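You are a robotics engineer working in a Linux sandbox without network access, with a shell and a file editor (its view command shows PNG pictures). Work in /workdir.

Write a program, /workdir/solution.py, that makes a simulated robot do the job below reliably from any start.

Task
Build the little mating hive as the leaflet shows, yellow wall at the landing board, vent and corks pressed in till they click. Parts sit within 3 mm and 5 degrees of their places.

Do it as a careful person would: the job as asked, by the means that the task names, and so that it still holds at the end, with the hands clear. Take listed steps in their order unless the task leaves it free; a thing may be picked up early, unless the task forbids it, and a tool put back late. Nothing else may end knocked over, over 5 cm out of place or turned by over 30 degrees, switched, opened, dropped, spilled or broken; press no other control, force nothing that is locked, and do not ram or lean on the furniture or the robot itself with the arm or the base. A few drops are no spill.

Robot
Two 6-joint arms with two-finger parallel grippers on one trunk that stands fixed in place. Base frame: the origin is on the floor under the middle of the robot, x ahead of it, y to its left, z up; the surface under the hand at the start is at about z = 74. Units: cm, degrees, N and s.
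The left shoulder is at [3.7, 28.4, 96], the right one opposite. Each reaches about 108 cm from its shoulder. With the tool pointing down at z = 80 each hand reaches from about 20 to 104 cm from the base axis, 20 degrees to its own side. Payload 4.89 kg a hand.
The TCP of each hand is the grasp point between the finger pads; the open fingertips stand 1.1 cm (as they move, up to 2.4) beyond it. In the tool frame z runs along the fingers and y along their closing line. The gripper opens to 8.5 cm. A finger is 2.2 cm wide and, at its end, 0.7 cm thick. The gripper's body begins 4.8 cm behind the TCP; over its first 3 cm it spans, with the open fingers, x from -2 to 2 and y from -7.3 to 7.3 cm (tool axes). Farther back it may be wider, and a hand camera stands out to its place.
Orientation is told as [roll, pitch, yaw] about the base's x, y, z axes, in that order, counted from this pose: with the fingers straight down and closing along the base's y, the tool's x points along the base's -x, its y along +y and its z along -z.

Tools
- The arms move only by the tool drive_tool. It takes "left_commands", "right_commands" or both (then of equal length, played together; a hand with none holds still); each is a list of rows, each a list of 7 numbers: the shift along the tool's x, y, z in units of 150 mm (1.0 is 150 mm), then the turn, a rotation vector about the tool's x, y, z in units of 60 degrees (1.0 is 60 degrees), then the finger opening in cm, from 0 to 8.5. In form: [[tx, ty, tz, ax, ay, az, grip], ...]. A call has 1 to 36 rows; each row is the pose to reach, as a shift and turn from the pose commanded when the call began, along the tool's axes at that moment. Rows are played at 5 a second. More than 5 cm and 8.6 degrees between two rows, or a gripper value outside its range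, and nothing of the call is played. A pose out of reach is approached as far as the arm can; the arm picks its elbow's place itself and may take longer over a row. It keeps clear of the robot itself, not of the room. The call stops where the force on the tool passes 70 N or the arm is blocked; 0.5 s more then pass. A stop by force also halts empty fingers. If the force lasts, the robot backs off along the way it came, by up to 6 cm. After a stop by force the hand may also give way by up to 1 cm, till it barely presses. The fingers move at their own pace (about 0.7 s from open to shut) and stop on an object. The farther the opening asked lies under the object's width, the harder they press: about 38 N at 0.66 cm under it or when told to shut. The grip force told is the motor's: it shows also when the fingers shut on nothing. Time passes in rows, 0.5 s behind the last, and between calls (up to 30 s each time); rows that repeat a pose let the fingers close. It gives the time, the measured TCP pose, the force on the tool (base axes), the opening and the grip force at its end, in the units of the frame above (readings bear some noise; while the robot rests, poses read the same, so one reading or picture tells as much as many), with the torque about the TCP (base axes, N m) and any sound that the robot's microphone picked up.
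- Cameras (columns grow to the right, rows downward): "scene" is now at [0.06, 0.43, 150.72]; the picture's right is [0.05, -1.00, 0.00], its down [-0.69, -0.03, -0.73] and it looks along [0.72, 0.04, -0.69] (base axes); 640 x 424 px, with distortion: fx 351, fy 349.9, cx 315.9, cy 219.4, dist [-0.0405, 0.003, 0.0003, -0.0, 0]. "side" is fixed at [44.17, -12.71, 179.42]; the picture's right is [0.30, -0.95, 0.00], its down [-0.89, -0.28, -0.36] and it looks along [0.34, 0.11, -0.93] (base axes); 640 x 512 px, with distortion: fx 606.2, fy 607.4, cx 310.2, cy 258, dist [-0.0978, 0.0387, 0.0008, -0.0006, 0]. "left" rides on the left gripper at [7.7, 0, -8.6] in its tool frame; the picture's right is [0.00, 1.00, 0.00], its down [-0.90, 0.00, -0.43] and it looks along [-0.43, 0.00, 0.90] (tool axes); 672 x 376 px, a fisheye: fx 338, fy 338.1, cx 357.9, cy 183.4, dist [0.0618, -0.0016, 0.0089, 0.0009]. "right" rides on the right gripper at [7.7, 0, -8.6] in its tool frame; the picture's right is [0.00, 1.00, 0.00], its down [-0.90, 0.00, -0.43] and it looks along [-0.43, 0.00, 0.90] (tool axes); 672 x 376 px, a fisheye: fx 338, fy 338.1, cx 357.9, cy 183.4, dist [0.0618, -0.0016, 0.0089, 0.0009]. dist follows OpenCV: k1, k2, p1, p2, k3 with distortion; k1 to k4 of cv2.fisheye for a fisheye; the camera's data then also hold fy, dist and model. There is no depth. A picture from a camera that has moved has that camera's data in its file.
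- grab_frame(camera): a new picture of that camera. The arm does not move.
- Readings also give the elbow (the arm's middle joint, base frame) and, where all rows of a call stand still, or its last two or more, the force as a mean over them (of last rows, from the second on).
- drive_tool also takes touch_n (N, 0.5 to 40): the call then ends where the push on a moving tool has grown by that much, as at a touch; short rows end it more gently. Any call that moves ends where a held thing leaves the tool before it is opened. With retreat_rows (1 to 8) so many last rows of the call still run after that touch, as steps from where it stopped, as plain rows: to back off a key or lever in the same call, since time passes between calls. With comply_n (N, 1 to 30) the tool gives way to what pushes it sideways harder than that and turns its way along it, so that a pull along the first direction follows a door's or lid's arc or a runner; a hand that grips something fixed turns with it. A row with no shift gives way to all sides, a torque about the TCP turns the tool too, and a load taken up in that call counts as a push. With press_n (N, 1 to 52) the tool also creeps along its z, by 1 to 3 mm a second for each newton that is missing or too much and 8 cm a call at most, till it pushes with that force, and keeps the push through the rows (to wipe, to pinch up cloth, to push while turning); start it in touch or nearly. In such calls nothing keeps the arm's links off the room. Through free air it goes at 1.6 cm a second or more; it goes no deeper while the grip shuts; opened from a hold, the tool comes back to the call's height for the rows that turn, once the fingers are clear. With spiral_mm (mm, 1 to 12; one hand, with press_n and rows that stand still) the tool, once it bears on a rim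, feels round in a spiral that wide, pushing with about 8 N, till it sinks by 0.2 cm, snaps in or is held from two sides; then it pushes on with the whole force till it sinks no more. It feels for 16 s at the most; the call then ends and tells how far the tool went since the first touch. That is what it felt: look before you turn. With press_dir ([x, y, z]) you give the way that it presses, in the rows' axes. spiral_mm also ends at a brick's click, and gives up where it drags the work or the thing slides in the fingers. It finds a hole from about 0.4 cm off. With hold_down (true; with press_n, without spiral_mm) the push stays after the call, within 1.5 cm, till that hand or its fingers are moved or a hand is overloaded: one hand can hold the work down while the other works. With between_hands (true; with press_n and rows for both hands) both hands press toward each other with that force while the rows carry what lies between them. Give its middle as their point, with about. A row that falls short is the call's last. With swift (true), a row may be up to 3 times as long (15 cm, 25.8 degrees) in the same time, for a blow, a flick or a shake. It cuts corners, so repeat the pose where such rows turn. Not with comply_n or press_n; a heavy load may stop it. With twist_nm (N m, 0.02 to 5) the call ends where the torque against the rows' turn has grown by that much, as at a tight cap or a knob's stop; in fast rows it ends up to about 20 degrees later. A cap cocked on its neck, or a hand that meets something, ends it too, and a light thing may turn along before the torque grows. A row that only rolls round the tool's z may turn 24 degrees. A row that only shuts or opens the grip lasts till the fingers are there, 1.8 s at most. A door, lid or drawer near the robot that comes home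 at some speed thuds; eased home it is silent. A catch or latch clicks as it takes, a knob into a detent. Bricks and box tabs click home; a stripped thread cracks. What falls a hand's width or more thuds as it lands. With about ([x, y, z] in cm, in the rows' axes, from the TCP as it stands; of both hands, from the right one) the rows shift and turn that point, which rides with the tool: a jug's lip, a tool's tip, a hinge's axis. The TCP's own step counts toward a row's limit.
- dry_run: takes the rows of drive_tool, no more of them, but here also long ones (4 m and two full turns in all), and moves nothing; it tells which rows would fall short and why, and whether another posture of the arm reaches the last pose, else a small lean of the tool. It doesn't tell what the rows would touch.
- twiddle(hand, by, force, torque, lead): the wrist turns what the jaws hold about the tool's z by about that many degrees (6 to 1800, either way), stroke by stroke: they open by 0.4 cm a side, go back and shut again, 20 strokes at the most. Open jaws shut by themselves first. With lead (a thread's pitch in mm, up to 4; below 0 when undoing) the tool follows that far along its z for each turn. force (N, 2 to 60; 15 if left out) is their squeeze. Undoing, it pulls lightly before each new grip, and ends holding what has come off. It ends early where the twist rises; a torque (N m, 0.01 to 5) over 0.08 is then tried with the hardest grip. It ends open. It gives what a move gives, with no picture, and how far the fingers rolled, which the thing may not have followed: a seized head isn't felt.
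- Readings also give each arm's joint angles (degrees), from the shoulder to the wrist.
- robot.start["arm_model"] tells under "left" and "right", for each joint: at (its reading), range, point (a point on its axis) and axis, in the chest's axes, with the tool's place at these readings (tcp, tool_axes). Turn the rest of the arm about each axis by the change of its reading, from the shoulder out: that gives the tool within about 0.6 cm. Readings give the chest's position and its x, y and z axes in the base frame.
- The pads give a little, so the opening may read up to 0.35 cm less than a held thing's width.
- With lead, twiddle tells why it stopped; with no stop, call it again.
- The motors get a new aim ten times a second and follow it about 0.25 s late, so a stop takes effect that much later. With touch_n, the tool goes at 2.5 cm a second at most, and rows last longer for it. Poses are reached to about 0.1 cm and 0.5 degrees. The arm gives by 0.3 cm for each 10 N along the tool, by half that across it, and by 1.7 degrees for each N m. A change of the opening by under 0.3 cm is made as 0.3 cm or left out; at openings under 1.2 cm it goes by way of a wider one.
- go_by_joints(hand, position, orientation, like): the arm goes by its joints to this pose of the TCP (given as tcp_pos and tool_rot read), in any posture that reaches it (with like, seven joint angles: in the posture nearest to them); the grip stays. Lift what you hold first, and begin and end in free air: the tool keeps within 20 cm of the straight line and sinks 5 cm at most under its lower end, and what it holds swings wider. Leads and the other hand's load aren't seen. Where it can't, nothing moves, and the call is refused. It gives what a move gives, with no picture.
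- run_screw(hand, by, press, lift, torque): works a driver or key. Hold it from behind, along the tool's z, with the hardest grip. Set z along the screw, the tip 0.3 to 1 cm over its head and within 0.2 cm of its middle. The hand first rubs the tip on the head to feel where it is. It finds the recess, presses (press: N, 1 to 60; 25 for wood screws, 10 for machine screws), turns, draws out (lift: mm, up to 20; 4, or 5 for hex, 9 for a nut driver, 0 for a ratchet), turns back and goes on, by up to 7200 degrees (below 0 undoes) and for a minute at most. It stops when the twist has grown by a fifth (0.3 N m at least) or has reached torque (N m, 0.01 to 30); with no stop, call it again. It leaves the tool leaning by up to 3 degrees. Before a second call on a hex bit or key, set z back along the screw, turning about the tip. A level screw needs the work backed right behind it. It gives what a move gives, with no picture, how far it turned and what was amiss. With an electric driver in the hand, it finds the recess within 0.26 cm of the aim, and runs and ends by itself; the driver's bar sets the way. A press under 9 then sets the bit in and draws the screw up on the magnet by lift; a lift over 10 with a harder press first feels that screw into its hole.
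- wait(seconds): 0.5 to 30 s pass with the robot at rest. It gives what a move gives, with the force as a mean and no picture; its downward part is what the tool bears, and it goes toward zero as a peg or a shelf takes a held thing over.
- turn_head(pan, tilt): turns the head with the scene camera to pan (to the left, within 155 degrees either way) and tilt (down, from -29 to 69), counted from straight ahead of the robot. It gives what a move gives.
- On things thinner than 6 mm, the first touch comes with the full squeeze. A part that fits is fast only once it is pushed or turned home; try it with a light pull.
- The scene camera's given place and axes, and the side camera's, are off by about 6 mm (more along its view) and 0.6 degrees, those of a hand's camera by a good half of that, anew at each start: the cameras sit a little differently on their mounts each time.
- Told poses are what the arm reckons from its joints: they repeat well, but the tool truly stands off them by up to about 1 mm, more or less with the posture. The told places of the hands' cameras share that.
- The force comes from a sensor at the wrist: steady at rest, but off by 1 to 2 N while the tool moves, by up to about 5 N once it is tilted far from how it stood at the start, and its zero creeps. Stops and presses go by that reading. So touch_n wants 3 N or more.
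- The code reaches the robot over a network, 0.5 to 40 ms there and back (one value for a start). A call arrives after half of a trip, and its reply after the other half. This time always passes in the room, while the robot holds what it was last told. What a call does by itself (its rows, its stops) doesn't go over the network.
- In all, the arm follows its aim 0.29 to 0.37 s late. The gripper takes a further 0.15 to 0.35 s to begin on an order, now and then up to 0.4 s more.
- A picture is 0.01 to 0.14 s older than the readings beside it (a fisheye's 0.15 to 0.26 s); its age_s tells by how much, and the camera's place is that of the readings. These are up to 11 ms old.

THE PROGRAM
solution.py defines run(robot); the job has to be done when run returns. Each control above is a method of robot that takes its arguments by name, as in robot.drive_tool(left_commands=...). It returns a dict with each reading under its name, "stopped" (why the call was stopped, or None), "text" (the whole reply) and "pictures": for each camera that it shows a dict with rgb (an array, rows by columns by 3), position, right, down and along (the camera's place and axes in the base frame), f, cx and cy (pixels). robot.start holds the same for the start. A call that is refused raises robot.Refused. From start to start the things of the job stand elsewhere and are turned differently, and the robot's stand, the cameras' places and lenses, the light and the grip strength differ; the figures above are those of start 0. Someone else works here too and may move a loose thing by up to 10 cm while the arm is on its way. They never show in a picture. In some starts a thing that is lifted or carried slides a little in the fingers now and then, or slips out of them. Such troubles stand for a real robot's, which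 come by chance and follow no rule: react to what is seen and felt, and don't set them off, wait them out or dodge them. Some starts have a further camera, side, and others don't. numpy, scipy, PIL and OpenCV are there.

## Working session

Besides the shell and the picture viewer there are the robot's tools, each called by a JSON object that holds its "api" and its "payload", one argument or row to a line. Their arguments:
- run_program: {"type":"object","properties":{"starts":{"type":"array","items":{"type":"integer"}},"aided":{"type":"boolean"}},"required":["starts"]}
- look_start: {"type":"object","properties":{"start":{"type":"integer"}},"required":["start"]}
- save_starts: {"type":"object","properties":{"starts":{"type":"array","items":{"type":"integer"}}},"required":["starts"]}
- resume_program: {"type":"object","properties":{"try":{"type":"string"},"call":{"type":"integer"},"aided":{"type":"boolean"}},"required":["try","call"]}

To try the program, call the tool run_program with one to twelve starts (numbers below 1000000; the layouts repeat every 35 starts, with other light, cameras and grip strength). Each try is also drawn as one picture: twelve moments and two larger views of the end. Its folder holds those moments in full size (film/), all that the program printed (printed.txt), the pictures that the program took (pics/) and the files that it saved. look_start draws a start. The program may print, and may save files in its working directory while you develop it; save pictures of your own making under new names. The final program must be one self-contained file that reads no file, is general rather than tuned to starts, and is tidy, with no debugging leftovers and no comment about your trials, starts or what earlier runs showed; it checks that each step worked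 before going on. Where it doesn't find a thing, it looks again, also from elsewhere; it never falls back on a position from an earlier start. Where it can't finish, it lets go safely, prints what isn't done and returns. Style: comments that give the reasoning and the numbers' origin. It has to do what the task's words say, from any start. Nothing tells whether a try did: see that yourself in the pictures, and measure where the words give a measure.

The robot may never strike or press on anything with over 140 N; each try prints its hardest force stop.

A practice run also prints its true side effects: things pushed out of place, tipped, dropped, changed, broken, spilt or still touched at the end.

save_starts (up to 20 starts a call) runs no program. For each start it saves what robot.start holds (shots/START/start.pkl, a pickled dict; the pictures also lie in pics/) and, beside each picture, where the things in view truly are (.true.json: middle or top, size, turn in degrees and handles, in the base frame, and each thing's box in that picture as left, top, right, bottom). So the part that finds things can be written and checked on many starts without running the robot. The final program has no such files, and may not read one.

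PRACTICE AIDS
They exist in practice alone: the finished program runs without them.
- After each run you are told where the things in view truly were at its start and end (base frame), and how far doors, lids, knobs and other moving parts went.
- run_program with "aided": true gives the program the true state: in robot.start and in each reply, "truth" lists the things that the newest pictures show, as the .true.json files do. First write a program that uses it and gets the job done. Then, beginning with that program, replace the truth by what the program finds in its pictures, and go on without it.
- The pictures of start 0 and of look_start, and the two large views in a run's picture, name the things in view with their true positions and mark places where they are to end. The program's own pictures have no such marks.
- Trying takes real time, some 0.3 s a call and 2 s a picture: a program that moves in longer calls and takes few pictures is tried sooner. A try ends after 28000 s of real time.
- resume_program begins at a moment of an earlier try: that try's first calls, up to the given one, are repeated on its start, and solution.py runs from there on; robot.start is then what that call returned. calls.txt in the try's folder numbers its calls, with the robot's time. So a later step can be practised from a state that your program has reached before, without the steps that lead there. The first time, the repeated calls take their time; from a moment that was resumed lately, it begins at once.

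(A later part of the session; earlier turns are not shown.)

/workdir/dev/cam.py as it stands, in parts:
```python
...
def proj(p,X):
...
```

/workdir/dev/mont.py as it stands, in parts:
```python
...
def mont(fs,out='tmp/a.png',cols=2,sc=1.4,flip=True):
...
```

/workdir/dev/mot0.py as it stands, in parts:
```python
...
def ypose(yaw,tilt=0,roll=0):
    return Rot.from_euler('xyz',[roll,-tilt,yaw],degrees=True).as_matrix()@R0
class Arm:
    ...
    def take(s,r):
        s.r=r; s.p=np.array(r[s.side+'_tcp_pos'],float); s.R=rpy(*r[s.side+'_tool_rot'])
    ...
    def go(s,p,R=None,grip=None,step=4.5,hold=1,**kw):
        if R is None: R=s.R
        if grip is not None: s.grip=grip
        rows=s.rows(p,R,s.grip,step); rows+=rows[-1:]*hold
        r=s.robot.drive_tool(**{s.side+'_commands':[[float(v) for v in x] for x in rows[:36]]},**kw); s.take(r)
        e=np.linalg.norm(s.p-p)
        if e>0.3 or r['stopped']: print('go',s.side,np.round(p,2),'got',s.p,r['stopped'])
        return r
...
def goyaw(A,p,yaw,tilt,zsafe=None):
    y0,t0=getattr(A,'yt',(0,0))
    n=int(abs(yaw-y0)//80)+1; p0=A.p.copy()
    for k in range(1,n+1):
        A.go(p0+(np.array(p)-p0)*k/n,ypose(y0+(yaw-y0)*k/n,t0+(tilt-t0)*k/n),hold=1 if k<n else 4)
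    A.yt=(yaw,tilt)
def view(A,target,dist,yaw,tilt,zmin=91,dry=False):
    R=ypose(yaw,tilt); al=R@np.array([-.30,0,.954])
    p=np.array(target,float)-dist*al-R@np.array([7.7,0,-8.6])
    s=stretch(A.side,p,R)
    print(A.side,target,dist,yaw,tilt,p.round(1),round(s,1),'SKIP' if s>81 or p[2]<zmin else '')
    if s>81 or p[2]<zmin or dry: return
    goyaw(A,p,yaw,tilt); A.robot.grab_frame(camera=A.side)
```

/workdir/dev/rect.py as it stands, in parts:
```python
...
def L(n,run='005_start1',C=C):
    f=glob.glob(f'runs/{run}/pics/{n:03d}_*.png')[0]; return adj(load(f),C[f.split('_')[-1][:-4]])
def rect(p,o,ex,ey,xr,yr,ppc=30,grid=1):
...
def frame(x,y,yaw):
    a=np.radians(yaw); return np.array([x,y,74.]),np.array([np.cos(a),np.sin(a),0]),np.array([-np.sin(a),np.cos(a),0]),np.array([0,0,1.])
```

View /workdir/tmp/a.png

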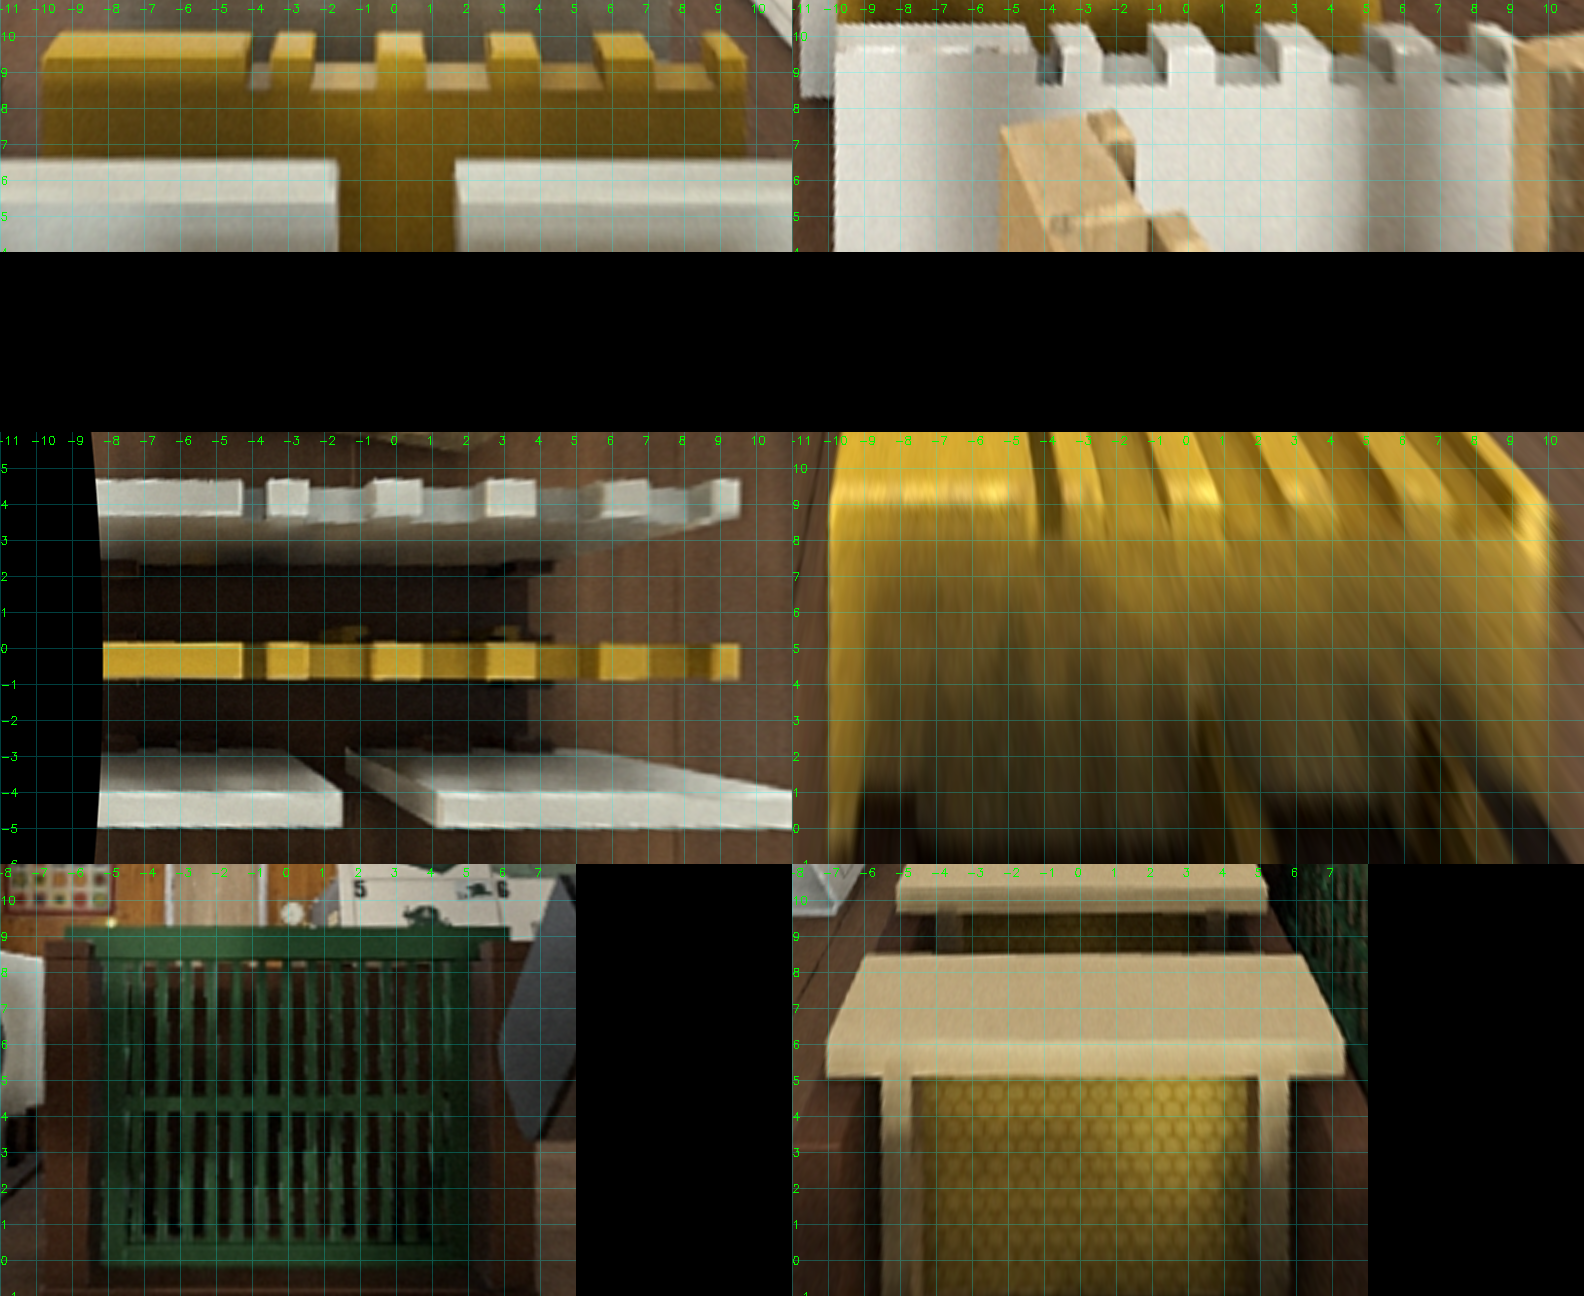

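```bash
cd /workdir; cat > dev/dimfit.py <<'E'
"""dev only: fit dimensions of box models to survey pictures"""
import sys; sys.path.insert(0,'dev')
from rect import *
from scipy.spatial.transform import Rotation as Rot
from scipy.ndimage import map_coordinates
def B(x0,x1,y0,y1,z0,z1): return [[min(x0,x1),min(y0,y1),z0],[max(x0,x1),max(y0,y1),z1]]
def inside(bx,P): return ((P[:,None]>bx[None,:,0])&(P[:,None]<bx[None,:,1])).all(2).any(1)
def topo(bx,step=.2):
    o=[]
    for i,b in enumerate(bx):
        for a in range(3):
            u,v=(a+1)%3,(a+2)%3; n=max(1,int((b[1,a]-b[0,a])/step))
            for su in(0,1):
                for sv in(0,1):
                    for k in range(n): o.append((i,a,su,sv,(k+.5)/n))
    o=np.array(o); P,T,N1,N2=pts(bx,o); e=.06
    keep=~inside(bx,P+e*(N1-N2))&~inside(bx,P+e*(N2-N1))&~inside(bx,P+e*(N1+N2))
    ln=(bx[o[:,0].astype(int),1]-bx[o[:,0].astype(int),0])[np.arange(len(o)),o[:,1].astype(int)]
    keep&=(np.minimum(o[:,4],1-o[:,4])*ln>.12)
    return o[keep]
def pts(bx,o):
    i,a,su,sv=o[:,:4].astype(int).T; f=o[:,4]; u,v=(a+1)%3,(a+2)%3; k=np.arange(len(o)); P=np.zeros((len(o),3)); I=np.eye(3)
    P[k,a]=bx[i,0,a]*(1-f)+bx[i,1,a]*f; P[k,u]=bx[i,su,u]; P[k,v]=bx[i,sv,v]
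    return P,I[a],I[u]*(2*su-1)[:,None],I[v]*(2*sv-1)[:,None]
def ringpts(rs,n=48):
    if not len(rs): return [np.zeros((0,3))]*4
    a=np.arange(n)*2*np.pi/n; r=np.stack([np.cos(a),np.sin(a),0*a],1); t=np.stack([-r[:,1],r[:,0],0*a],1); o=[]
    for x,y,z,rad,sr,sz in rs: o.append((np.array([x,y,z])+rad*r,t,sr*r,np.tile([0,0,sz*1.],(n,1))))
    return [np.concatenate(k) for k in zip(*o)]
def hidden(bx,C,P):
    d=P-C; d=np.where(abs(d)<1e-9,1e-9,d); t0=(bx[None,:,0]-C)/d[:,None]; t1=(bx[None,:,1]-C)/d[:,None]
    lo=np.minimum(t0,t1).max(2); hi=np.maximum(t0,t1).min(2)
    return ((lo<hi)&(lo<1)&(hi>0)).any(1)
def pose(x,y,z,yaw,r=0,p=0):
    T=np.eye(4); T[:3,:3]=Rot.from_euler('xyz',[r,p,yaw],degrees=True).as_matrix(); T[:3,3]=x,y,z; return T
def ap(T,P): return P@T[:3,:3].T+T[:3,3]
def fingermask(p):
    m=np.zeros((376,672),np.uint8)
    cv2.fillPoly(m,[np.array([(20,376),(60,310),(165,262),(195,222),(240,222),(262,255),(262,376)]),np.array([(455,376),(455,255),(470,222),(520,222),(550,262),(672,300),(672,376)])],1)
    return m
def prep(p):
    p['f32']=cv2.GaussianBlur(p['rgb'].astype(np.float32),(0,0),.6); p['mask']=fingermask(p); return p
def measure(p,uv,n,R):
    s=np.arange(-R-1,R+1.01,.5); t=np.stack([-n[:,1],n[:,0]],1); acc=0
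    for k in(-1,0,1):
        g=(uv[:,None]+s[None,:,None]*n[:,None]+k*t[:,None]).astype(np.float32)
        acc=acc+cv2.remap(p['f32'],g[...,0],g[...,1],cv2.INTER_CUBIC)/3
    d=acc[:,2:]-acc[:,:-2]; m=np.sqrt((d**2).mean(2)); s=s[1:-1]
    pk=(m[:,1:-1]>m[:,:-2])&(m[:,1:-1]>=m[:,2:]); sc=np.where(pk,m[:,1:-1]*np.exp(-.5*(s[1:-1]/(R*.7))**2),0)
    j=sc.argmax(1)+1; k=np.arange(len(j)); a,b,c=m[k,j-1],m[k,j],m[k,j+1]
    off=s[j]+.25*(a-c)/np.minimum(a-2*b+c,-1e-6)
    return off,np.where(sc.max(1)>0,b,0),np.sign(d[k,j].sum(1))
def fit(views,model,par,free,Rs=(5,4,3,2,2,1.5),others=(),show=None,sig=.3,zoom=1.4,silonly=False):
    """model(par)->list of (boxes,rings,T)"""
    par=dict(par); par.setdefault('bev',.03); par.setdefault('bleed',0.); p0=dict(par)
    for side in('left','right'):
        for k in range(6): par.setdefault(f'{side}{k}',0.); p0.setdefault(f'{side}{k}',0.)
    for R in Rs:
        ms=model(par); tp=[topo(np.array(m[0],float)) if len(m[0]) else None for m in ms]
        def geo(par):
            o=[]
            for (bx,rs,T),t in zip(model(par),tp):
                g=ringpts(rs)
                if t is not None: g=[np.concatenate(k) for k in zip(pts(np.array(bx,float),t),g)]
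                o.append([ap(T,g[0])]+[x@T[:3,:3].T for x in g[1:]])
            return [np.concatenate(k) for k in zip(*o)]
        P,T,N1,N2=geo(par); obs=[]
        cams=lambda par:[adj(v,np.array([par[f"{v['side']}{k}"] for k in range(6)])) for v in views]
        for v,q in zip(views,cams(par)):
            C=q['position']; d=C-P; d/=np.linalg.norm(d,axis=1)[:,None]; a,b=(d*N1).sum(1),(d*N2).sum(1)
            uv=proj(q,P); ok=(np.maximum(a,b)>.1)&(uv[:,0]>8)&(uv[:,0]<664)&(uv[:,1]>8)&(uv[:,1]<368)&(abs((d*T).sum(1))<.93)&(P[:,2]>74.05)
            if silonly: ok&=np.minimum(a,b)<0
            i=np.nonzero(ok)[0]; i=i[v['mask'][uv[i,1].astype(int),uv[i,0].astype(int)]==0]
            for bx,rs,Tm in list(ms)+list(others):
                if len(bx): Ti=np.linalg.inv(Tm); i=i[~hidden(np.array(bx,float),ap(Ti,C),ap(Ti,P[i]+.07*(N1[i]+N2[i])))]
            t=proj(q,P[i]+.05*T[i])-uv[i]; t/=np.linalg.norm(t,axis=1)[:,None]; n=np.stack([t[:,1],-t[:,0]],1)
            m=np.cross(d[i],T[i]); m/=np.linalg.norm(m,axis=1)[:,None]; c1,c2=(m*N1[i]).sum(1),(m*N2[i]).sum(1); sil=np.minimum(a,b)[i]<0
            # bevel shift
            sh=np.where(sil[:,None],np.where((abs(c1)<abs(c2))[:,None],-N1[i],-N2[i]),-.5*(N1[i]+N2[i]))
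            u0=proj(q,P[i]+par['bev']*sh)
            if len(i)==0: obs.append(None); continue
            off,st,sg=measure(v,u0,n,R)
            obs.append((i,n,u0+off[:,None]*n,np.clip(st/15,0,1)*(st>3)*np.where(sil,1,.5),sg,sh))
        def res(par):
            P=geo(par)[0]
            return np.concatenate([((proj(q,P[o[0]]+par['bev']*o[5])-o[2])*o[1]).sum(1)-par['bleed']*o[4] for q,o in zip(cams(par),obs) if o])
        w0=np.concatenate([o[3] for o in obs if o]); r=res(par)
        J=np.stack([(res({**par,k:par[k]+1e-3})-r)/1e-3 for k in free],1); dx=np.zeros(len(free)); e=np.array([par[k]-p0[k] for k in free])
        for _ in range(6):
            rr=r+J@dx; w=w0/(1+(rr/(R*.3))**2); H=(J*w[:,None]).T@J+np.eye(len(free))/sig**2
            dx=-np.linalg.solve(H,(J*w[:,None]).T@r+e/sig**2)
        for k,d in zip(free,dx): par[k]+=d
    sd=np.sqrt(np.diag(np.linalg.inv(H)))*2
    print('n',len(r),'med',np.median(abs(rr[w0>0])).round(2),' '.join(f'{k}={par[k]:.2f}({s*100:.0f})' for k,s in zip(free,sd)))
    if show:
        ims=[];P=geo(par)[0]
        for j in show:
            v,o,q=views[j],obs[j],cams(par)[j]; uv=proj(q,P[o[0]]); x0,y0=np.maximum(uv.min(0)-12,0).astype(int); x1,y1=(uv.max(0)+12).astype(int)
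            im=v['rgb'][y0:y1,x0:x1,::-1]; z=min(780/im.shape[1],520/im.shape[0]); im=cv2.resize(im,None,fx=z,fy=z,interpolation=cv2.INTER_CUBIC)
            for u in uv: cv2.circle(im,tuple(np.round(((u-[x0,y0]+.5)*z-.5)*8).astype(int)),6,(0,0,255),-1,cv2.LINE_AA,3)
            ims.append(im)
        mont(ims,'tmp/a.png',2,1,True)
    return par
def V(*ns,**kw):
    o=[]
    for n in ns:
        p=prep(L(n,**kw)); p['side']=glob.glob(f"runs/{kw.get('run','005_start1')}/pics/{n:03d}_*.png")[0].split('_')[-1][:-4]; o.append(p)
    return o
E
cat > tmp/f1.py <<'E'
import sys; sys.path.insert(0,'dev')
from dimfit import *
def floor(p):
    a,b,H,h=p['a'],p['b'],p['H'],p['h']
    bx=[B(-a,a,-b,b,p['h0'],h),B(p['l0'],p['l1'],-p['lb'],-b+.1,p['lz0'],p['lz']),B(p['r0'],p['r1'],-p['ry'],p['ry'],h-.1,p['rz'])]
    for sx in(-1,1):
        for sy in(-1,1):
            bx+=[B(sx*a,sx*p['cx'],sy*b,sy*p['cy'],h-.1,H),B(sx*(p['cx']+.1),sx*p['ox'],sy*b,sy*p['gy1'],h-.1,H),B(sx*a,sx*p['gx1'],sy*(p['cy']+.1),sy*p['oy'],h-.1,H),B(sx*p['ix'],sx*p['gx0'],sy*p['iy'],sy*p['gy0'],h-.1,H)]
    return [(bx,[(p['hx'],p['hy'],h,p['hr'],-1,1)],pose(p['x'],p['y'],74,p['yaw']))]
par=dict(x=85.95,y=5.65,yaw=-99,a=11.6,b=6.8,H=13.8,h=1.4,h0=.2,l0=-7.4,l1=1,lb=9.8,lz0=.2,lz=1.2,r0=4.7,r1=5.1,ry=4,rz=1.9,cx=9.9,cy=5.1,ox=9.3,oy=4.5,gy1=6.25,gx1=11.05,ix=9.3,iy=4.5,gx0=9.9,gy0=5.1,hx=-3.2,hy=0,hr=1.6)
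vs=V(4,6,8,11,13,18,21,23,26,29,32,39,43,45,48,50,87)
par=fit(vs,floor,par,['x','y','yaw','h','H'],Rs=(6,4,3))
par=fit(vs,floor,par,[k for k in par if k[:5]!='right'],Rs=(3,3,2,2,1.5,1.5),show=[0,3,7,10])
E
time python3 tmp/f1.py
```

```text
n 20947 med 0.42 x=85.89(0) y=5.53(0) yaw=-99.14(1) h=1.51(1) H=13.64(1)
n 20293 med 0.18 x=85.90(0) y=5.52(0) yaw=-99.07(2) a=11.59(1) b=6.79(1) H=13.68(1) h=1.52(2) h0=0.40(2) l0=-7.59(2) l1=0.78(2) lb=9.78(1) lz0=0.44(3) lz=1.50(3) r0=4.83(2) r1=4.83(2) ry=4.01(6) rz=2.33(3) cx=9.94(2) cy=5.15(2) ox=9.34(1) oy=4.55(1) gy1=6.25(1) gx1=11.05(1) ix=9.34(1) iy=4.55(1) gx0=9.95(1) gy0=5.14(1) hx=-3.42(1) hy=-0.03(1) hr=1.52(1) bev=-0.01(1) bleed=0.12(3) left0=-0.00(1) left1=0.05(1) left2=-0.06(1) left3=0.01(3) left4=0.03(2) left5=-0.01(2)
real	0m2.437s
user	0m3.154s
sys	0m0.137s
```

View /workdir/tmp/a.png

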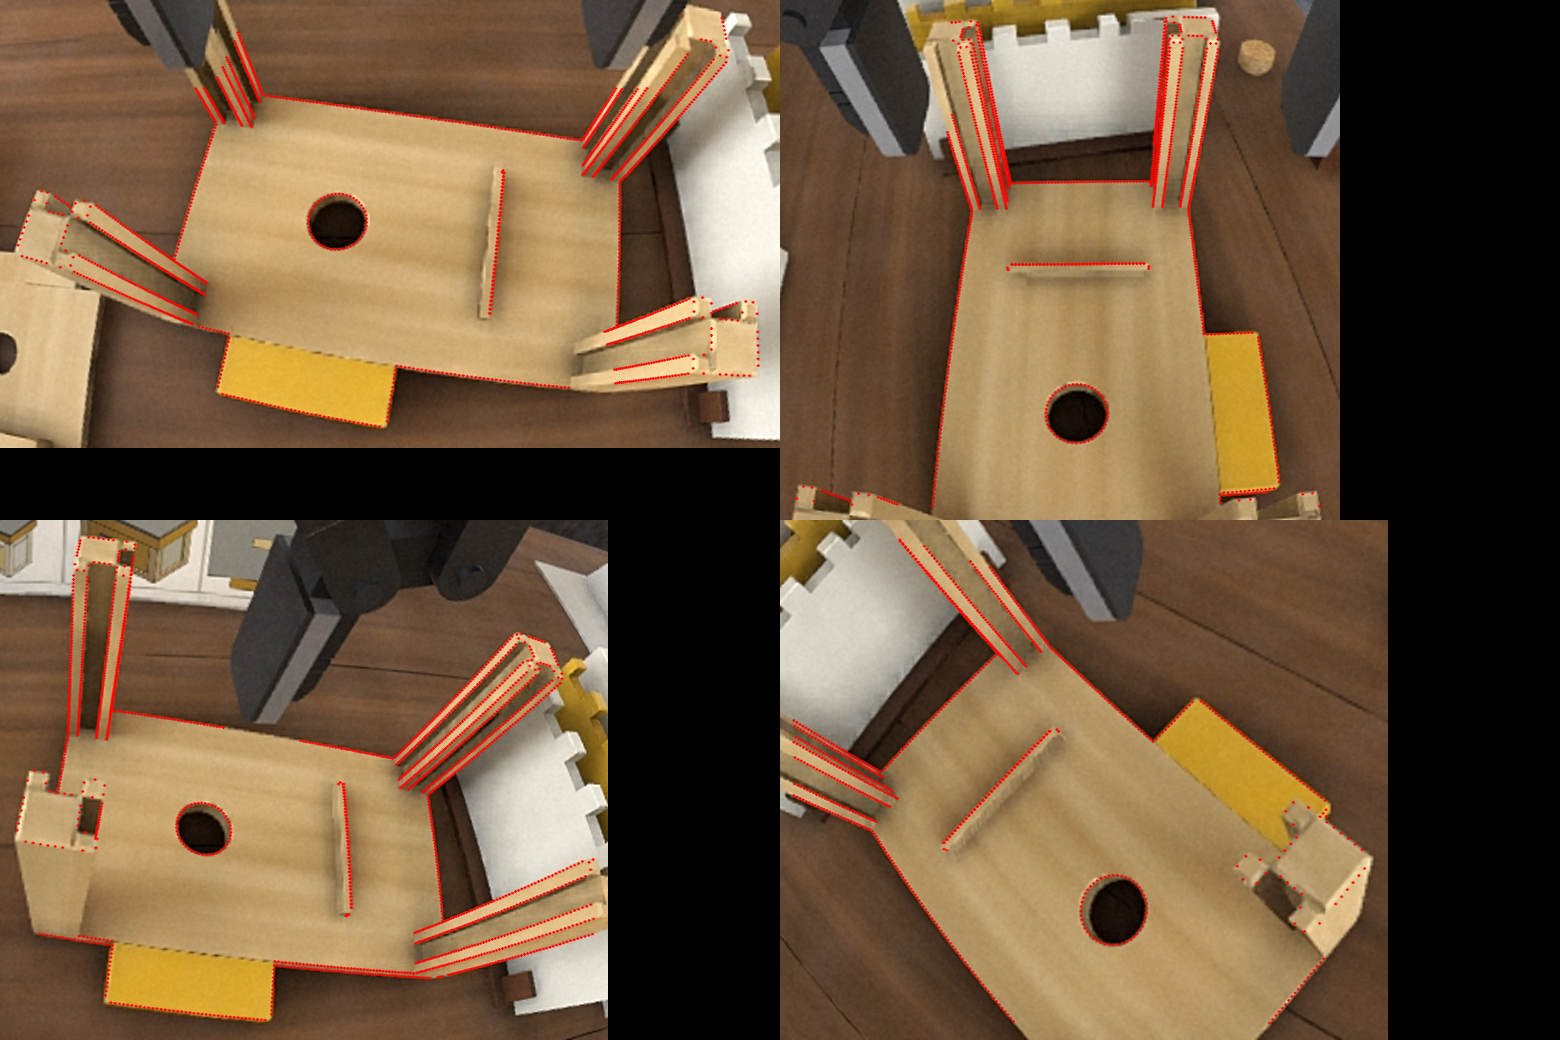

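```bash
cd /workdir
python3 - <<'E'
import sys; sys.path.insert(0,'dev')
from rect import *
X,Y,Z=np.eye(3)
o,ex,ey,ez=frame(73.1,28.6,-1); o2,ex2,ey2,_=frame(80.6,44.9,-3); o3,ex3,ey3,_=frame(75.4,-49.7,91)
ims=[rect(L(53),o+.8*Z,ex,ey,(-13,13),(-7,7),28),rect(L(66),o2+4*Z,ex2,ey2,(-13,13),(-8,8),28),
 rect(L(82),o2-12.45*ex2,-ey2,Z,(-13,13),(-1,11),28),rect(L(138),o3+8.6*Z,ey3,ex3,(-6,6),(-3,3),60),
 rect(L(161),[67.8,-31.1,74],-Y,Z,(-3,3),(-1,3),90),rect(L(87),[65.1,13.8,74],-Y,Z,(-3,3),(-1,3),90)]
mont(ims,'tmp/a.png',2,1,False)
E
```

```text
(no output)
```

View /workdir/tmp/a.png

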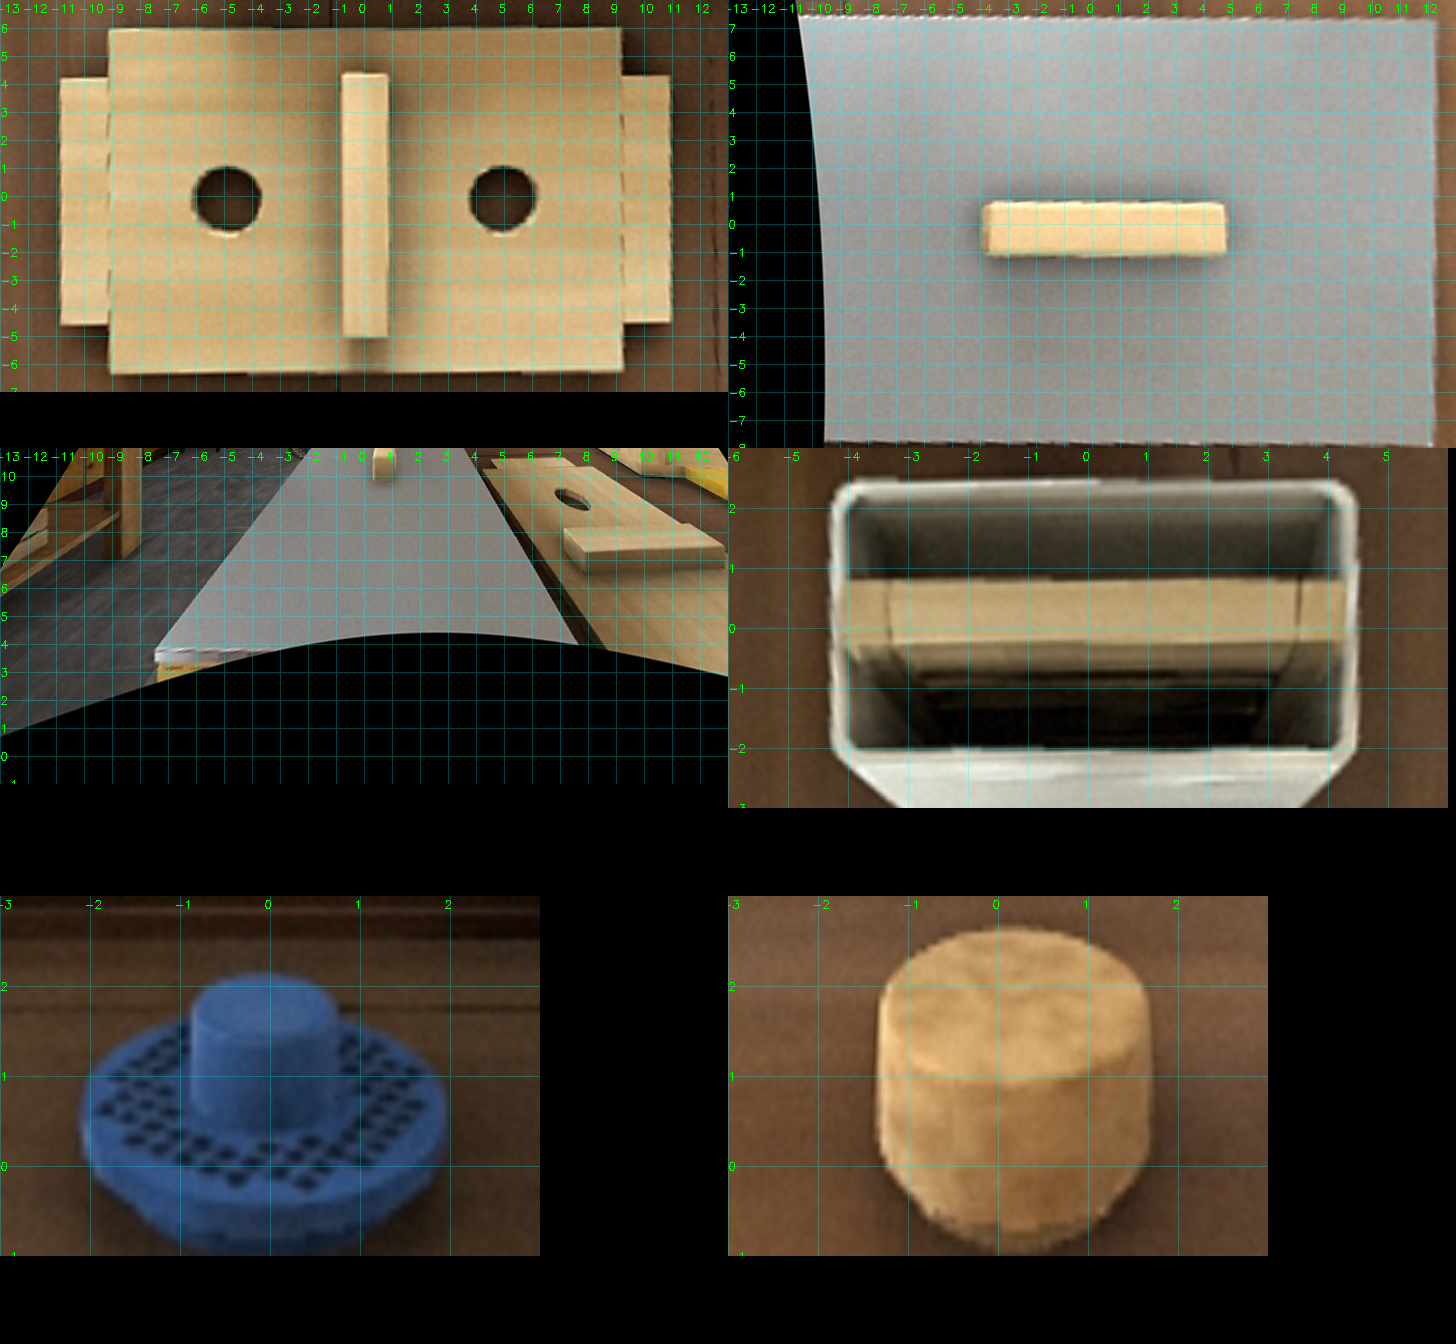

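```bash
cd /workdir; cat > tmp/f2.py <<'E'
import sys; sys.path.insert(0,'dev')
from dimfit import *
# adjust cameras: left by floor fit (z offset so that the posts are 13.8 high is left out)
CL=dict(left1=.05,left2=-.06,left4=.03)
def crown(p):
    h=p['h']; return [([B(-p['a'],p['a'],-p['b'],p['b'],0,h),B(-p['a2'],p['a2'],-p['b2'],p['b2'],0,h),B(-p['w'],p['w'],-p['l'],p['l'],h-.1,p['H'])],[(s*p['hx'],0,h,p['hr'],-1,1) for s in(-1,1)],pose(p['x'],p['y'],74,p['yaw']))]
par=dict(x=73.1,y=28.5,yaw=-1,a=9.2,b=6.2,a2=11,b2=4.4,h=.7,w=.75,l=4.4,H=2.2,hx=5,hr=1.2); fr=list(par); par.update(CL,bleed=.12,bev=0)
print('crown'); fit(V(53,56,60,63,70,75,79,87),crown,par,fr)
def roof(p):
    h=p['h']; return [([B(-p['a'],p['a'],-p['b'],p['b'],p['h1'],h),B(-p['a2'],p['a2'],-p['b2'],p['b2'],0,h-.1),B(-p['l'],p['l'],-p['w'],p['w'],h-.1,p['H'])],[],pose(p['x'],p['y'],74,p['yaw']))]
par=dict(x=80.6,y=44.9,yaw=-3,a=12.45,b=7.65,a2=12.35,b2=7.55,h=3.9,h1=3.5,w=.8,l=4,H=5.8); fr=list(par); par.update(CL,bleed=.12,bev=0)
print('roof'); fit(V(23,53,56,60,63,66,70,75,82,87),roof,par,fr)
def cork(p): return [([B(-1,1,-1,1,.8,1.9)],[(0,0,p['H'],p['r'],1,1),(0,0,p['h'],p['r'],1,-1)],pose(p['x'],p['y'],74,0))]
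par=dict(x=65.1,y=13.7,H=2,h=.7,r=1.5); fr=list(par); par.update(CL,bleed=.12,bev=0)
print('cork'); fit(V(11,29,85,87,50,79),cork,par,fr)
def vent(p): return [([B(-.55,.55,-.55,.55,.8,1.9),B(-1.4,1.4,-1.4,1.4,.1,.8)],[(0,0,p['H'],p['r'],1,1),(0,0,p['h'],p['R'],1,1),(0,0,p['h0'],p['R'],1,-1)],pose(p['x'],p['y'],74,0))]
par=dict(x=67.8,y=-31.1,H=2,h=.9,h0=.6,r=.8,R=2); fr=list(par); par.update(bleed=.0,bev=0)
print('vent'); fit(V(104,129,138,152,158,161),vent,par,fr)
def wallb(p,yellow):
    t=p['t']; e=[-p['a']]
    for k in range(4): c=p['n0']+k*p['np']; e+=[c-p['nw']/2,c+p['nw']/2]
    e+=[p['ex']-p['ew']/2,p['ex']+p['ew']/2,p['a']]
    return [B(-p['a'],p['a'],-t,t,0,p['nz'])]+[B(e[i],e[i+1],-t,t,p['nz']-.1,p['H']) for i in range(0,12,2)]
def rack(p):
    o=[(wallb(p,0),[],pose(p['wx'],p['wy'],74.5,p['wyaw'])),(wallb(p,1),[],pose(p['yx'],p['yy'],74.5,p['yyaw']))]
    for k in(1,2): o.append(([B(-p['ea'],p['ea'],-p['t'],p['t'],0,p['eH'])],[],pose(p[f'e{k}x'],p[f'e{k}y'],74.5,p[f'e{k}yaw'])))
    for k in range(4):
        o.append(([B(-p['fa'],p['fa'],-p['fw'],p['fw'],p['fz'],p['fH'])]+[B(s*p['fs0'],s*p['fs1'],-p['fsw'],p['fsw'],0,p['fz']+.1) for s in(-1,1)],[],pose(p['fx'],p['fy']-k*p['fp'],75.8,0)))
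    o.append(([B(-p['qa'],p['qa'],-p['qw'],p['qw'],p['qz'],p['qH']),B(-p['qs'],p['qs'],-p['qsw'],p['qsw'],0,p['qz']+.1)],[],pose(p['qx'],p['qy'],74.7,90)))
    o.append(([B(-p['ga'],p['ga'],-p['gw'],p['gw'],1.5,p['gH'])],[],pose(p['gx'],p['gy'],74.4,90)))
    o.append(([B(-p['da'],p['da'],-p['db'],p['db'],0,p['dh']),B(-p['dl'],p['dl'],-p['dw'],p['dw'],5,p['dH'])],[],pose(p['dx'],p['dy'],74,p['dyaw'])))
    return o
par=dict(t=.5,a=9.85,n0=-8.1,np=3.2,nw=1.85,ex=3.85,ew=.75,nz=8.7,H=9.6,wx=84.2,wy=-11.1,wyaw=180,yx=84.2,yy=-15.7,yyaw=180,ea=5.05,eH=9.6,e1x=77.8,e1y=-19.9,e1yaw=0,e2x=90.6,e2y=-19.9,e2yaw=0,
 fa=6.2,fw=.85,fz=7.6,fH=8.4,fs0=4.2,fs1=4.9,fsw=.6,fx=87,fy=-26.8,fp=3.6,qa=6.2,qw=.3,qz=8.7,qH=9.5,qs=5.1,qsw=.25,qx=75.8,qy=-32.2,ga=2.7,gw=.2,gH=5.6,gx=65.2,gy=-9,da=4.4,db=2.4,dh=8.7,dl=4.1,dw=.5,dH=9.4,dx=75.4,dy=-49.7,dyaw=1)
fr=list(par)+['bleed']+[f'right{k}' for k in range(6)]; par.update(CL,bev=0)
others=[([B(80.8,82,-40,-24.5,74,83.3),B(92,93.2,-40,-24.5,74,83.3),B(74.6,77,-39,-37.6,74,83.3),B(74.6,77,-26.8,-25.4,74,83.3),B(82,92,-38,-26.5,76,83)],[],np.eye(4))]
print('rack'); fit(V(91,93,96,98,100,104,106,110,112,117,119,123,125,129,132,135,138,140,145,150,152,155,158,161,4,6,8,45,48,50),rack,par,fr,others=others,show=[0,4,11,21])
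E
time python3 tmp/f2.py
```

```text
crown
n 3232 med 0.23 x=73.15(1) y=28.42(0) yaw=-0.81(5) a=9.23(1) b=6.18(1) a2=10.98(1) b2=4.44(2) h=0.65(1) w=0.78(1) l=4.47(2) H=2.12(2) hx=4.98(1) hr=1.22(1)
roof
n 4473 med 0.24 x=80.62(1) y=44.72(1) yaw=-3.32(3) a=12.49(1) b=7.71(1) a2=12.54(1) b2=7.56(4) h=3.75(1) h1=3.74(1) w=0.85(1) l=3.93(2) H=5.71(2)
cork
n 479 med 0.34 x=65.09(2) y=13.62(1) H=1.91(2) h=0.54(4) r=1.47(1)
vent
n 1153 med 0.37 x=67.73(1) y=-31.02(1) H=1.81(2) h=0.84(2) h0=0.54(3) r=0.78(2) R=2.00(1)
rack
n 35713 med 0.31 t=0.51(0) a=9.83(1) n0=-8.18(2) np=3.19(1) nw=1.82(1) ex=3.78(1) ew=0.73(2) nz=8.65(1) H=9.57(1) wx=84.13(1) wy=-11.08(1) wyaw=179.99(4) yx=84.12(1) yy=-15.68(0) yyaw=179.90(4) ea=5.05(1) eH=9.52(1) e1x=77.74(1) e1y=-19.85(1) e1yaw=-0.18(9) e2x=90.51(1) e2y=-19.87(1) e2yaw=-0.05(8) fa=6.20(1) fw=0.86(0) fz=7.50(1) fH=8.37(1) fs0=4.20(1) fs1=4.92(2) fsw=0.81(2) fx=86.91(1) fy=-26.76(0) fp=3.59(0) qa=6.20(3) qw=0.31(1) qz=8.86(4) qH=9.46(1) qs=5.09(1) qsw=0.29(1) qx=75.71(0) qy=-32.14(1) ga=2.63(4) gw=0.22(1) gH=5.51(2) gx=65.20(1) gy=-9.09(4) da=4.26(1) db=2.37(1) dh=8.78(1) dl=4.21(3) dw=0.51(1) dH=9.34(1) dx=75.32(1) dy=-49.60(1) dyaw=0.78(12) bleed=0.08(3) right0=-0.00(1) right1=0.14(1) right2=-0.16(1) right3=0.07(2) right4=0.01(2) right5=-0.00(1)
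real	0m5.705s
user	0m6.739s
sys	0m0.212s
```

```bash
cd /workdir
cat dev/mot0.py > solution.py; cat >> solution.py <<'E'
def st(A,tag=''):
    r=A.r; s=A.side
    print(tag,r['time_s'],r[s+'_tcp_pos'],r[s+'_tool_rot'],'F',r[s+'_contact_force'],r[s+'_wrist_torque'],'gap',r[s+'_finger_gap'],r[s+'_grasp_force'],r['stopped'],[l for l in r['text'].split('\n') if l.split(':')[0] not in r or 'sound' in l])
def rel(A,d,grip=None,n=1,hold=0,**kw):
    if grip is not None: A.grip=grip
    d=A.R.T@np.array(d,float)/15
    rows=[[*map(float,d*k/n),0,0,0,A.grip] for k in range(1,n+1)]; rows+=rows[-1:]*hold
    A.take(A.robot.drive_tool(**{A.side+'_commands':rows},**kw))
def run(robot):
    L=Arm(robot,'left'); R=Arm(robot,'right')
    goyaw(L,[60,45,105],0,0)
    R.go([84.2,-15.7,92],ypose(0),grip=3.5); st(R,'pre')
    for k in range(2): R.take(robot.wait(seconds=.5)); st(R,'wait')
    for k in range(2): R.go([84.2,-15.7,92],ypose(0),hold=0); st(R,'corr')
    rel(R,[.03,0,0]); st(R,'+.03x'); rel(R,[0,.03,0]); st(R,'+.03y'); rel(R,[-.03,-.03,0]); st(R,'back')
    robot.grab_frame(camera='right')
    R.go([84.2,-15.7,84.2],ypose(0),step=2); st(R,'down')
    rel(R,[0,0,0],grip=0); st(R,'shut'); robot.grab_frame(camera='right')
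    rel(R,[0,0,12],n=6,hold=3); st(R,'lift'); robot.grab_frame(camera='right')
    R.go([66,-15,100],ypose(0),hold=3); st(R,'front')
    # left camera looks at the wall's rail side
    for tgt,d,yaw,tilt in (([69,-14.5,93],20,-90,55),([66,-15,106],30,-90,60),([69,-14.5,93],19,-60,45),([69,-14.5,93],22,-115,30)):
        view(L,tgt,d,yaw,tilt,zmin=88)
    goyaw(L,[66,20,105],0,0)
    R.go([84.2,-15.7,96.2],ypose(0),hold=3); R.go([84.2,-15.7,96.2],ypose(0)); st(R,'over')
    rel(R,[0,0,-12.3],n=12,touch_n=5); st(R,'set'); rel(R,[0,0,0],grip=2.5); rel(R,[0,0,10],n=3)
    # fingertip length against the table
    goyaw(R,[62,-42,82],0,0)
    for g in (8.5,5.4,3,1,0):
        rel(R,[0,0,0],grip=g); R.go([62,-42,77.5],ypose(0)); rel(R,[0,0,-3],n=15,touch_n=4); st(R,f'touch{g}'); R.take(robot.wait(seconds=.5)); st(R,' wait'); rel(R,[0,0,2])
    goyaw(R,[62,-15,100],90,0)
    for g in (1,5.4):
        rel(R,[0,0,0],grip=g); view(L,[62,-15,104],30,-90,60,zmin=88); robot.grab_frame(camera='right')
    goyaw(L,[66,20,105],0,0); goyaw(R,[55,-40,105],0,0)
    # floor by its near left post
    a=np.radians(-99.1); ex=np.array([np.cos(a),np.sin(a),0]); ey=np.array([-np.sin(a),np.cos(a),0]); o=np.array([85.9,5.6,74])
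    post=o-10.475*ex-5.675*ey
    L.go(post+[0,0,20],ypose(-9.1),grip=5); L.go(post+[0,0,13.2],ypose(-9.1),step=2); st(L,'post')
    rel(L,[0,0,0],grip=0,hold=2); st(L,'shut'); rel(L,[0,0,3],n=4,hold=3); st(L,'lift'); robot.grab_frame(camera='left'); robot.grab_frame(camera='scene')
    rel(L,[-8,-2,0],n=5,hold=3); st(L,'moved'); print([t for t in robot.grab_frame(camera='scene')['truth'] if t['name']=='hive floor'])
    rel(L,[0,0,-4],n=10,touch_n=6); st(L,'set'); rel(L,[0,0,0],grip=5); rel(L,[0,0,10],n=3)
E
```

```text
(no output)
```

{"api": "run_program", "payload": {
  "starts": [1],
  "aided": true
}}

```text
start 1: the program ran to its end; ended at 129 s after 84 calls; force stops 0; side effects: none; picture: runs/006_start1/film.png
truly, at the start (base frame, cm): hive floor middle [84.4, 5.9, 80.9], turned -99.0 degrees; yellow front wall middle [84.2, -15.3, 79.3], turned 180.0 degrees; white long wall middle [84.2, -11.1, 79.3], turned -180.0 degrees; end wall middle [77.8, -19.9, 79.3], turned -90.0 degrees; end wall middle [90.6, -19.9, 79.3], turned -90.0 degrees; comb frame middle [87.0, -26.8, 80.0], turned -90.0 degrees; comb frame middle [87.0, -30.4, 80.0], turned -90.0 degrees; comb frame middle [87.0, -34.0, 80.0], turned -90.0 degrees; comb frame middle [87.0, -37.6, 80.0], turned -90.0 degrees; queen excluder middle [75.8, -32.2, 79.4], turned 0.0 degrees; feeder tub middle [75.4, -49.7, 78.7], turned 91.0 degrees; entrance gate middle [65.2, -9.0, 77.2], turned -90.0 degrees; crown board middle [73.1, 28.6, 75.1], turned -1.0 degrees; hive roof middle [80.6, 44.9, 76.9], turned -3.0 degrees; vent insert middle [67.8, -31.1, 75.0], turned -122.0 degrees; cork stopper middle [65.1, 13.8, 75.0], turned 27.0 degrees
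truly, at the end (base frame, cm): hive floor middle [76.4, 3.9, 80.9], turned -99.0 degrees; yellow front wall middle [84.3, -15.3, 79.3], turned 180.0 degrees; white long wall middle [84.2, -11.1, 79.3], turned -180.0 degrees; end wall middle [77.8, -19.9, 79.3], turned -90.0 degrees; end wall middle [90.6, -19.9, 79.3], turned -90.0 degrees; comb frame middle [87.0, -26.8, 80.0], turned -90.0 degrees; comb frame middle [87.0, -30.4, 80.0], turned -90.0 degrees; comb frame middle [87.0, -34.0, 80.0], turned -90.0 degrees; comb frame middle [87.0, -37.6, 80.0], turned -90.0 degrees; queen excluder middle [75.8, -32.2, 79.4], turned 0.0 degrees; feeder tub middle [75.4, -49.7, 78.7], turned 91.0 degrees; entrance gate middle [65.2, -9.0, 77.2], turned -90.0 degrees; crown board middle [73.1, 28.6, 75.1], turned -1.0 degrees; hive roof middle [80.6, 44.9, 76.9], turned -3.0 degrees; vent insert middle [67.8, -31.1, 75.0], turned -122.0 degrees; cork stopper middle [65.1, 13.8, 75.0], turned 27.0 degrees
0.02] gap 8.52 0.4 None []
touch5.4 67.5 [62.06, -42.03, 76.01] [0.0, 0.1, 0.1] F [0.1, -0.1, 1.0] [0.03, 0.01, 0.02] gap 5.44 0.3 stopped in row 10 (right hand): the force on the tool changed by as much as was asked; the commanded pose now lies on the row's line, as far along as the tool got []
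 wait 68.5 [62.06, -42.03, 76.02] [-0.1, 0.1, 0.0] F [0.1, -0.3, 0.8] [0.04, 0.0, 0.01] gap 5.44 0.1 None []
touch3 74.2 [62.04, -42.01, 76.34] [0.0, 0.1, 0.2] F [0.2, -0.1, 0.7] [0.02, 0.01, 0.0] gap 3.04 0.0 stopped in row 8 (right hand): the force on the tool changed by as much as was asked; the commanded pose now lies on the row's line, as far along as the tool got []
 wait 75.2 [62.04, -42.01, 76.34] [-0.1, 0.1, 0.2] F [0.3, 0.2, 0.3] [-0.02, 0.04, 0.01] gap 3.04 0.1 None []
touch1 80.7 [62.0, -42.01, 76.43] [0.2, -0.2, -0.1] F [0.3, 0.0, 1.0] [-0.01, 0.04, 0.01] gap 1.04 0.0 stopped in row 8 (right hand): the force on the tool changed by as much as was asked; the commanded pose now lies on the row's line, as far along as the tool got []
 wait 81.7 [62.0, -42.01, 76.43] [0.2, -0.2, -0.1] F [0.5, 0.0, 0.6] [0.01, 0.07, 0.01] gap 1.04 0.1 None []
touch0 87.2 [62.05, -42.08, 76.39] [0.3, 0.2, -0.1] F [0.4, 0.2, 1.1] [-0.01, 0.03, 0.02] gap 0.0 29.1 stopped in row 8 (right hand): the force on the tool changed by as much as was asked; the commanded pose now lies on the row's line, as far along as the tool got []
 wait 88.2 [62.05, -42.08, 76.39] [0.3, 0.2, -0.1] F [0.1, 0.3, 0.5] [-0.04, 0.02, 0.01] gap 0.0 28.2 None []
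left [62, -15, 104] 30 -90 60 [ 62.    3.  112.9] 54.9 
left [62, -15, 104] 30 -90 60 [ 62.    3.  112.9] 54.9 
post 117.6 [81.95, 16.85, 87.25] [0.0, -0.2, -9.0] F [0.6, 0.1, 0.5] [-0.02, 0.08, 0.02] gap 5.04 0.1 None []
shut 119.5 [81.96, 16.86, 87.26] [0.0, -0.2, -9.0] F [0.0, 0.8, 0.5] [-0.28, 0.05, -0.08] gap 2.24 39.0 None []
lift 121.7 [82.01, 16.86, 90.22] [-0.2, -0.1, -9.0] F [0.5, 0.6, -3.2] [0.25, 0.17, 0.0] gap 2.24 40.1 None []
moved 124.0 [73.99, 14.89, 90.22] [-0.2, -0.1, -9.0] F [-0.3, 1.4, -2.9] [0.15, 0.06, 0.0] gap 2.24 39.7 None []
[{'name': 'hive floor', 'centre': [76.4, 4.0, 83.8], 'size': [23.2, 16.6, 13.8], 'yaw': -99.0, 'tilt': 1, 'foot_top_z': [76.7, 90.8]}]
set 126.6 [73.95, 14.87, 87.26] [-0.5, -0.4, -9.0] F [0.0, 0.7, -1.6] [-0.05, -0.05, 0.05] gap 2.24 39.4 stopped in row 10 (left hand): the force on the tool changed by as much as was asked; the commanded pose now lies on the row's line, as far along as the tool got []
```

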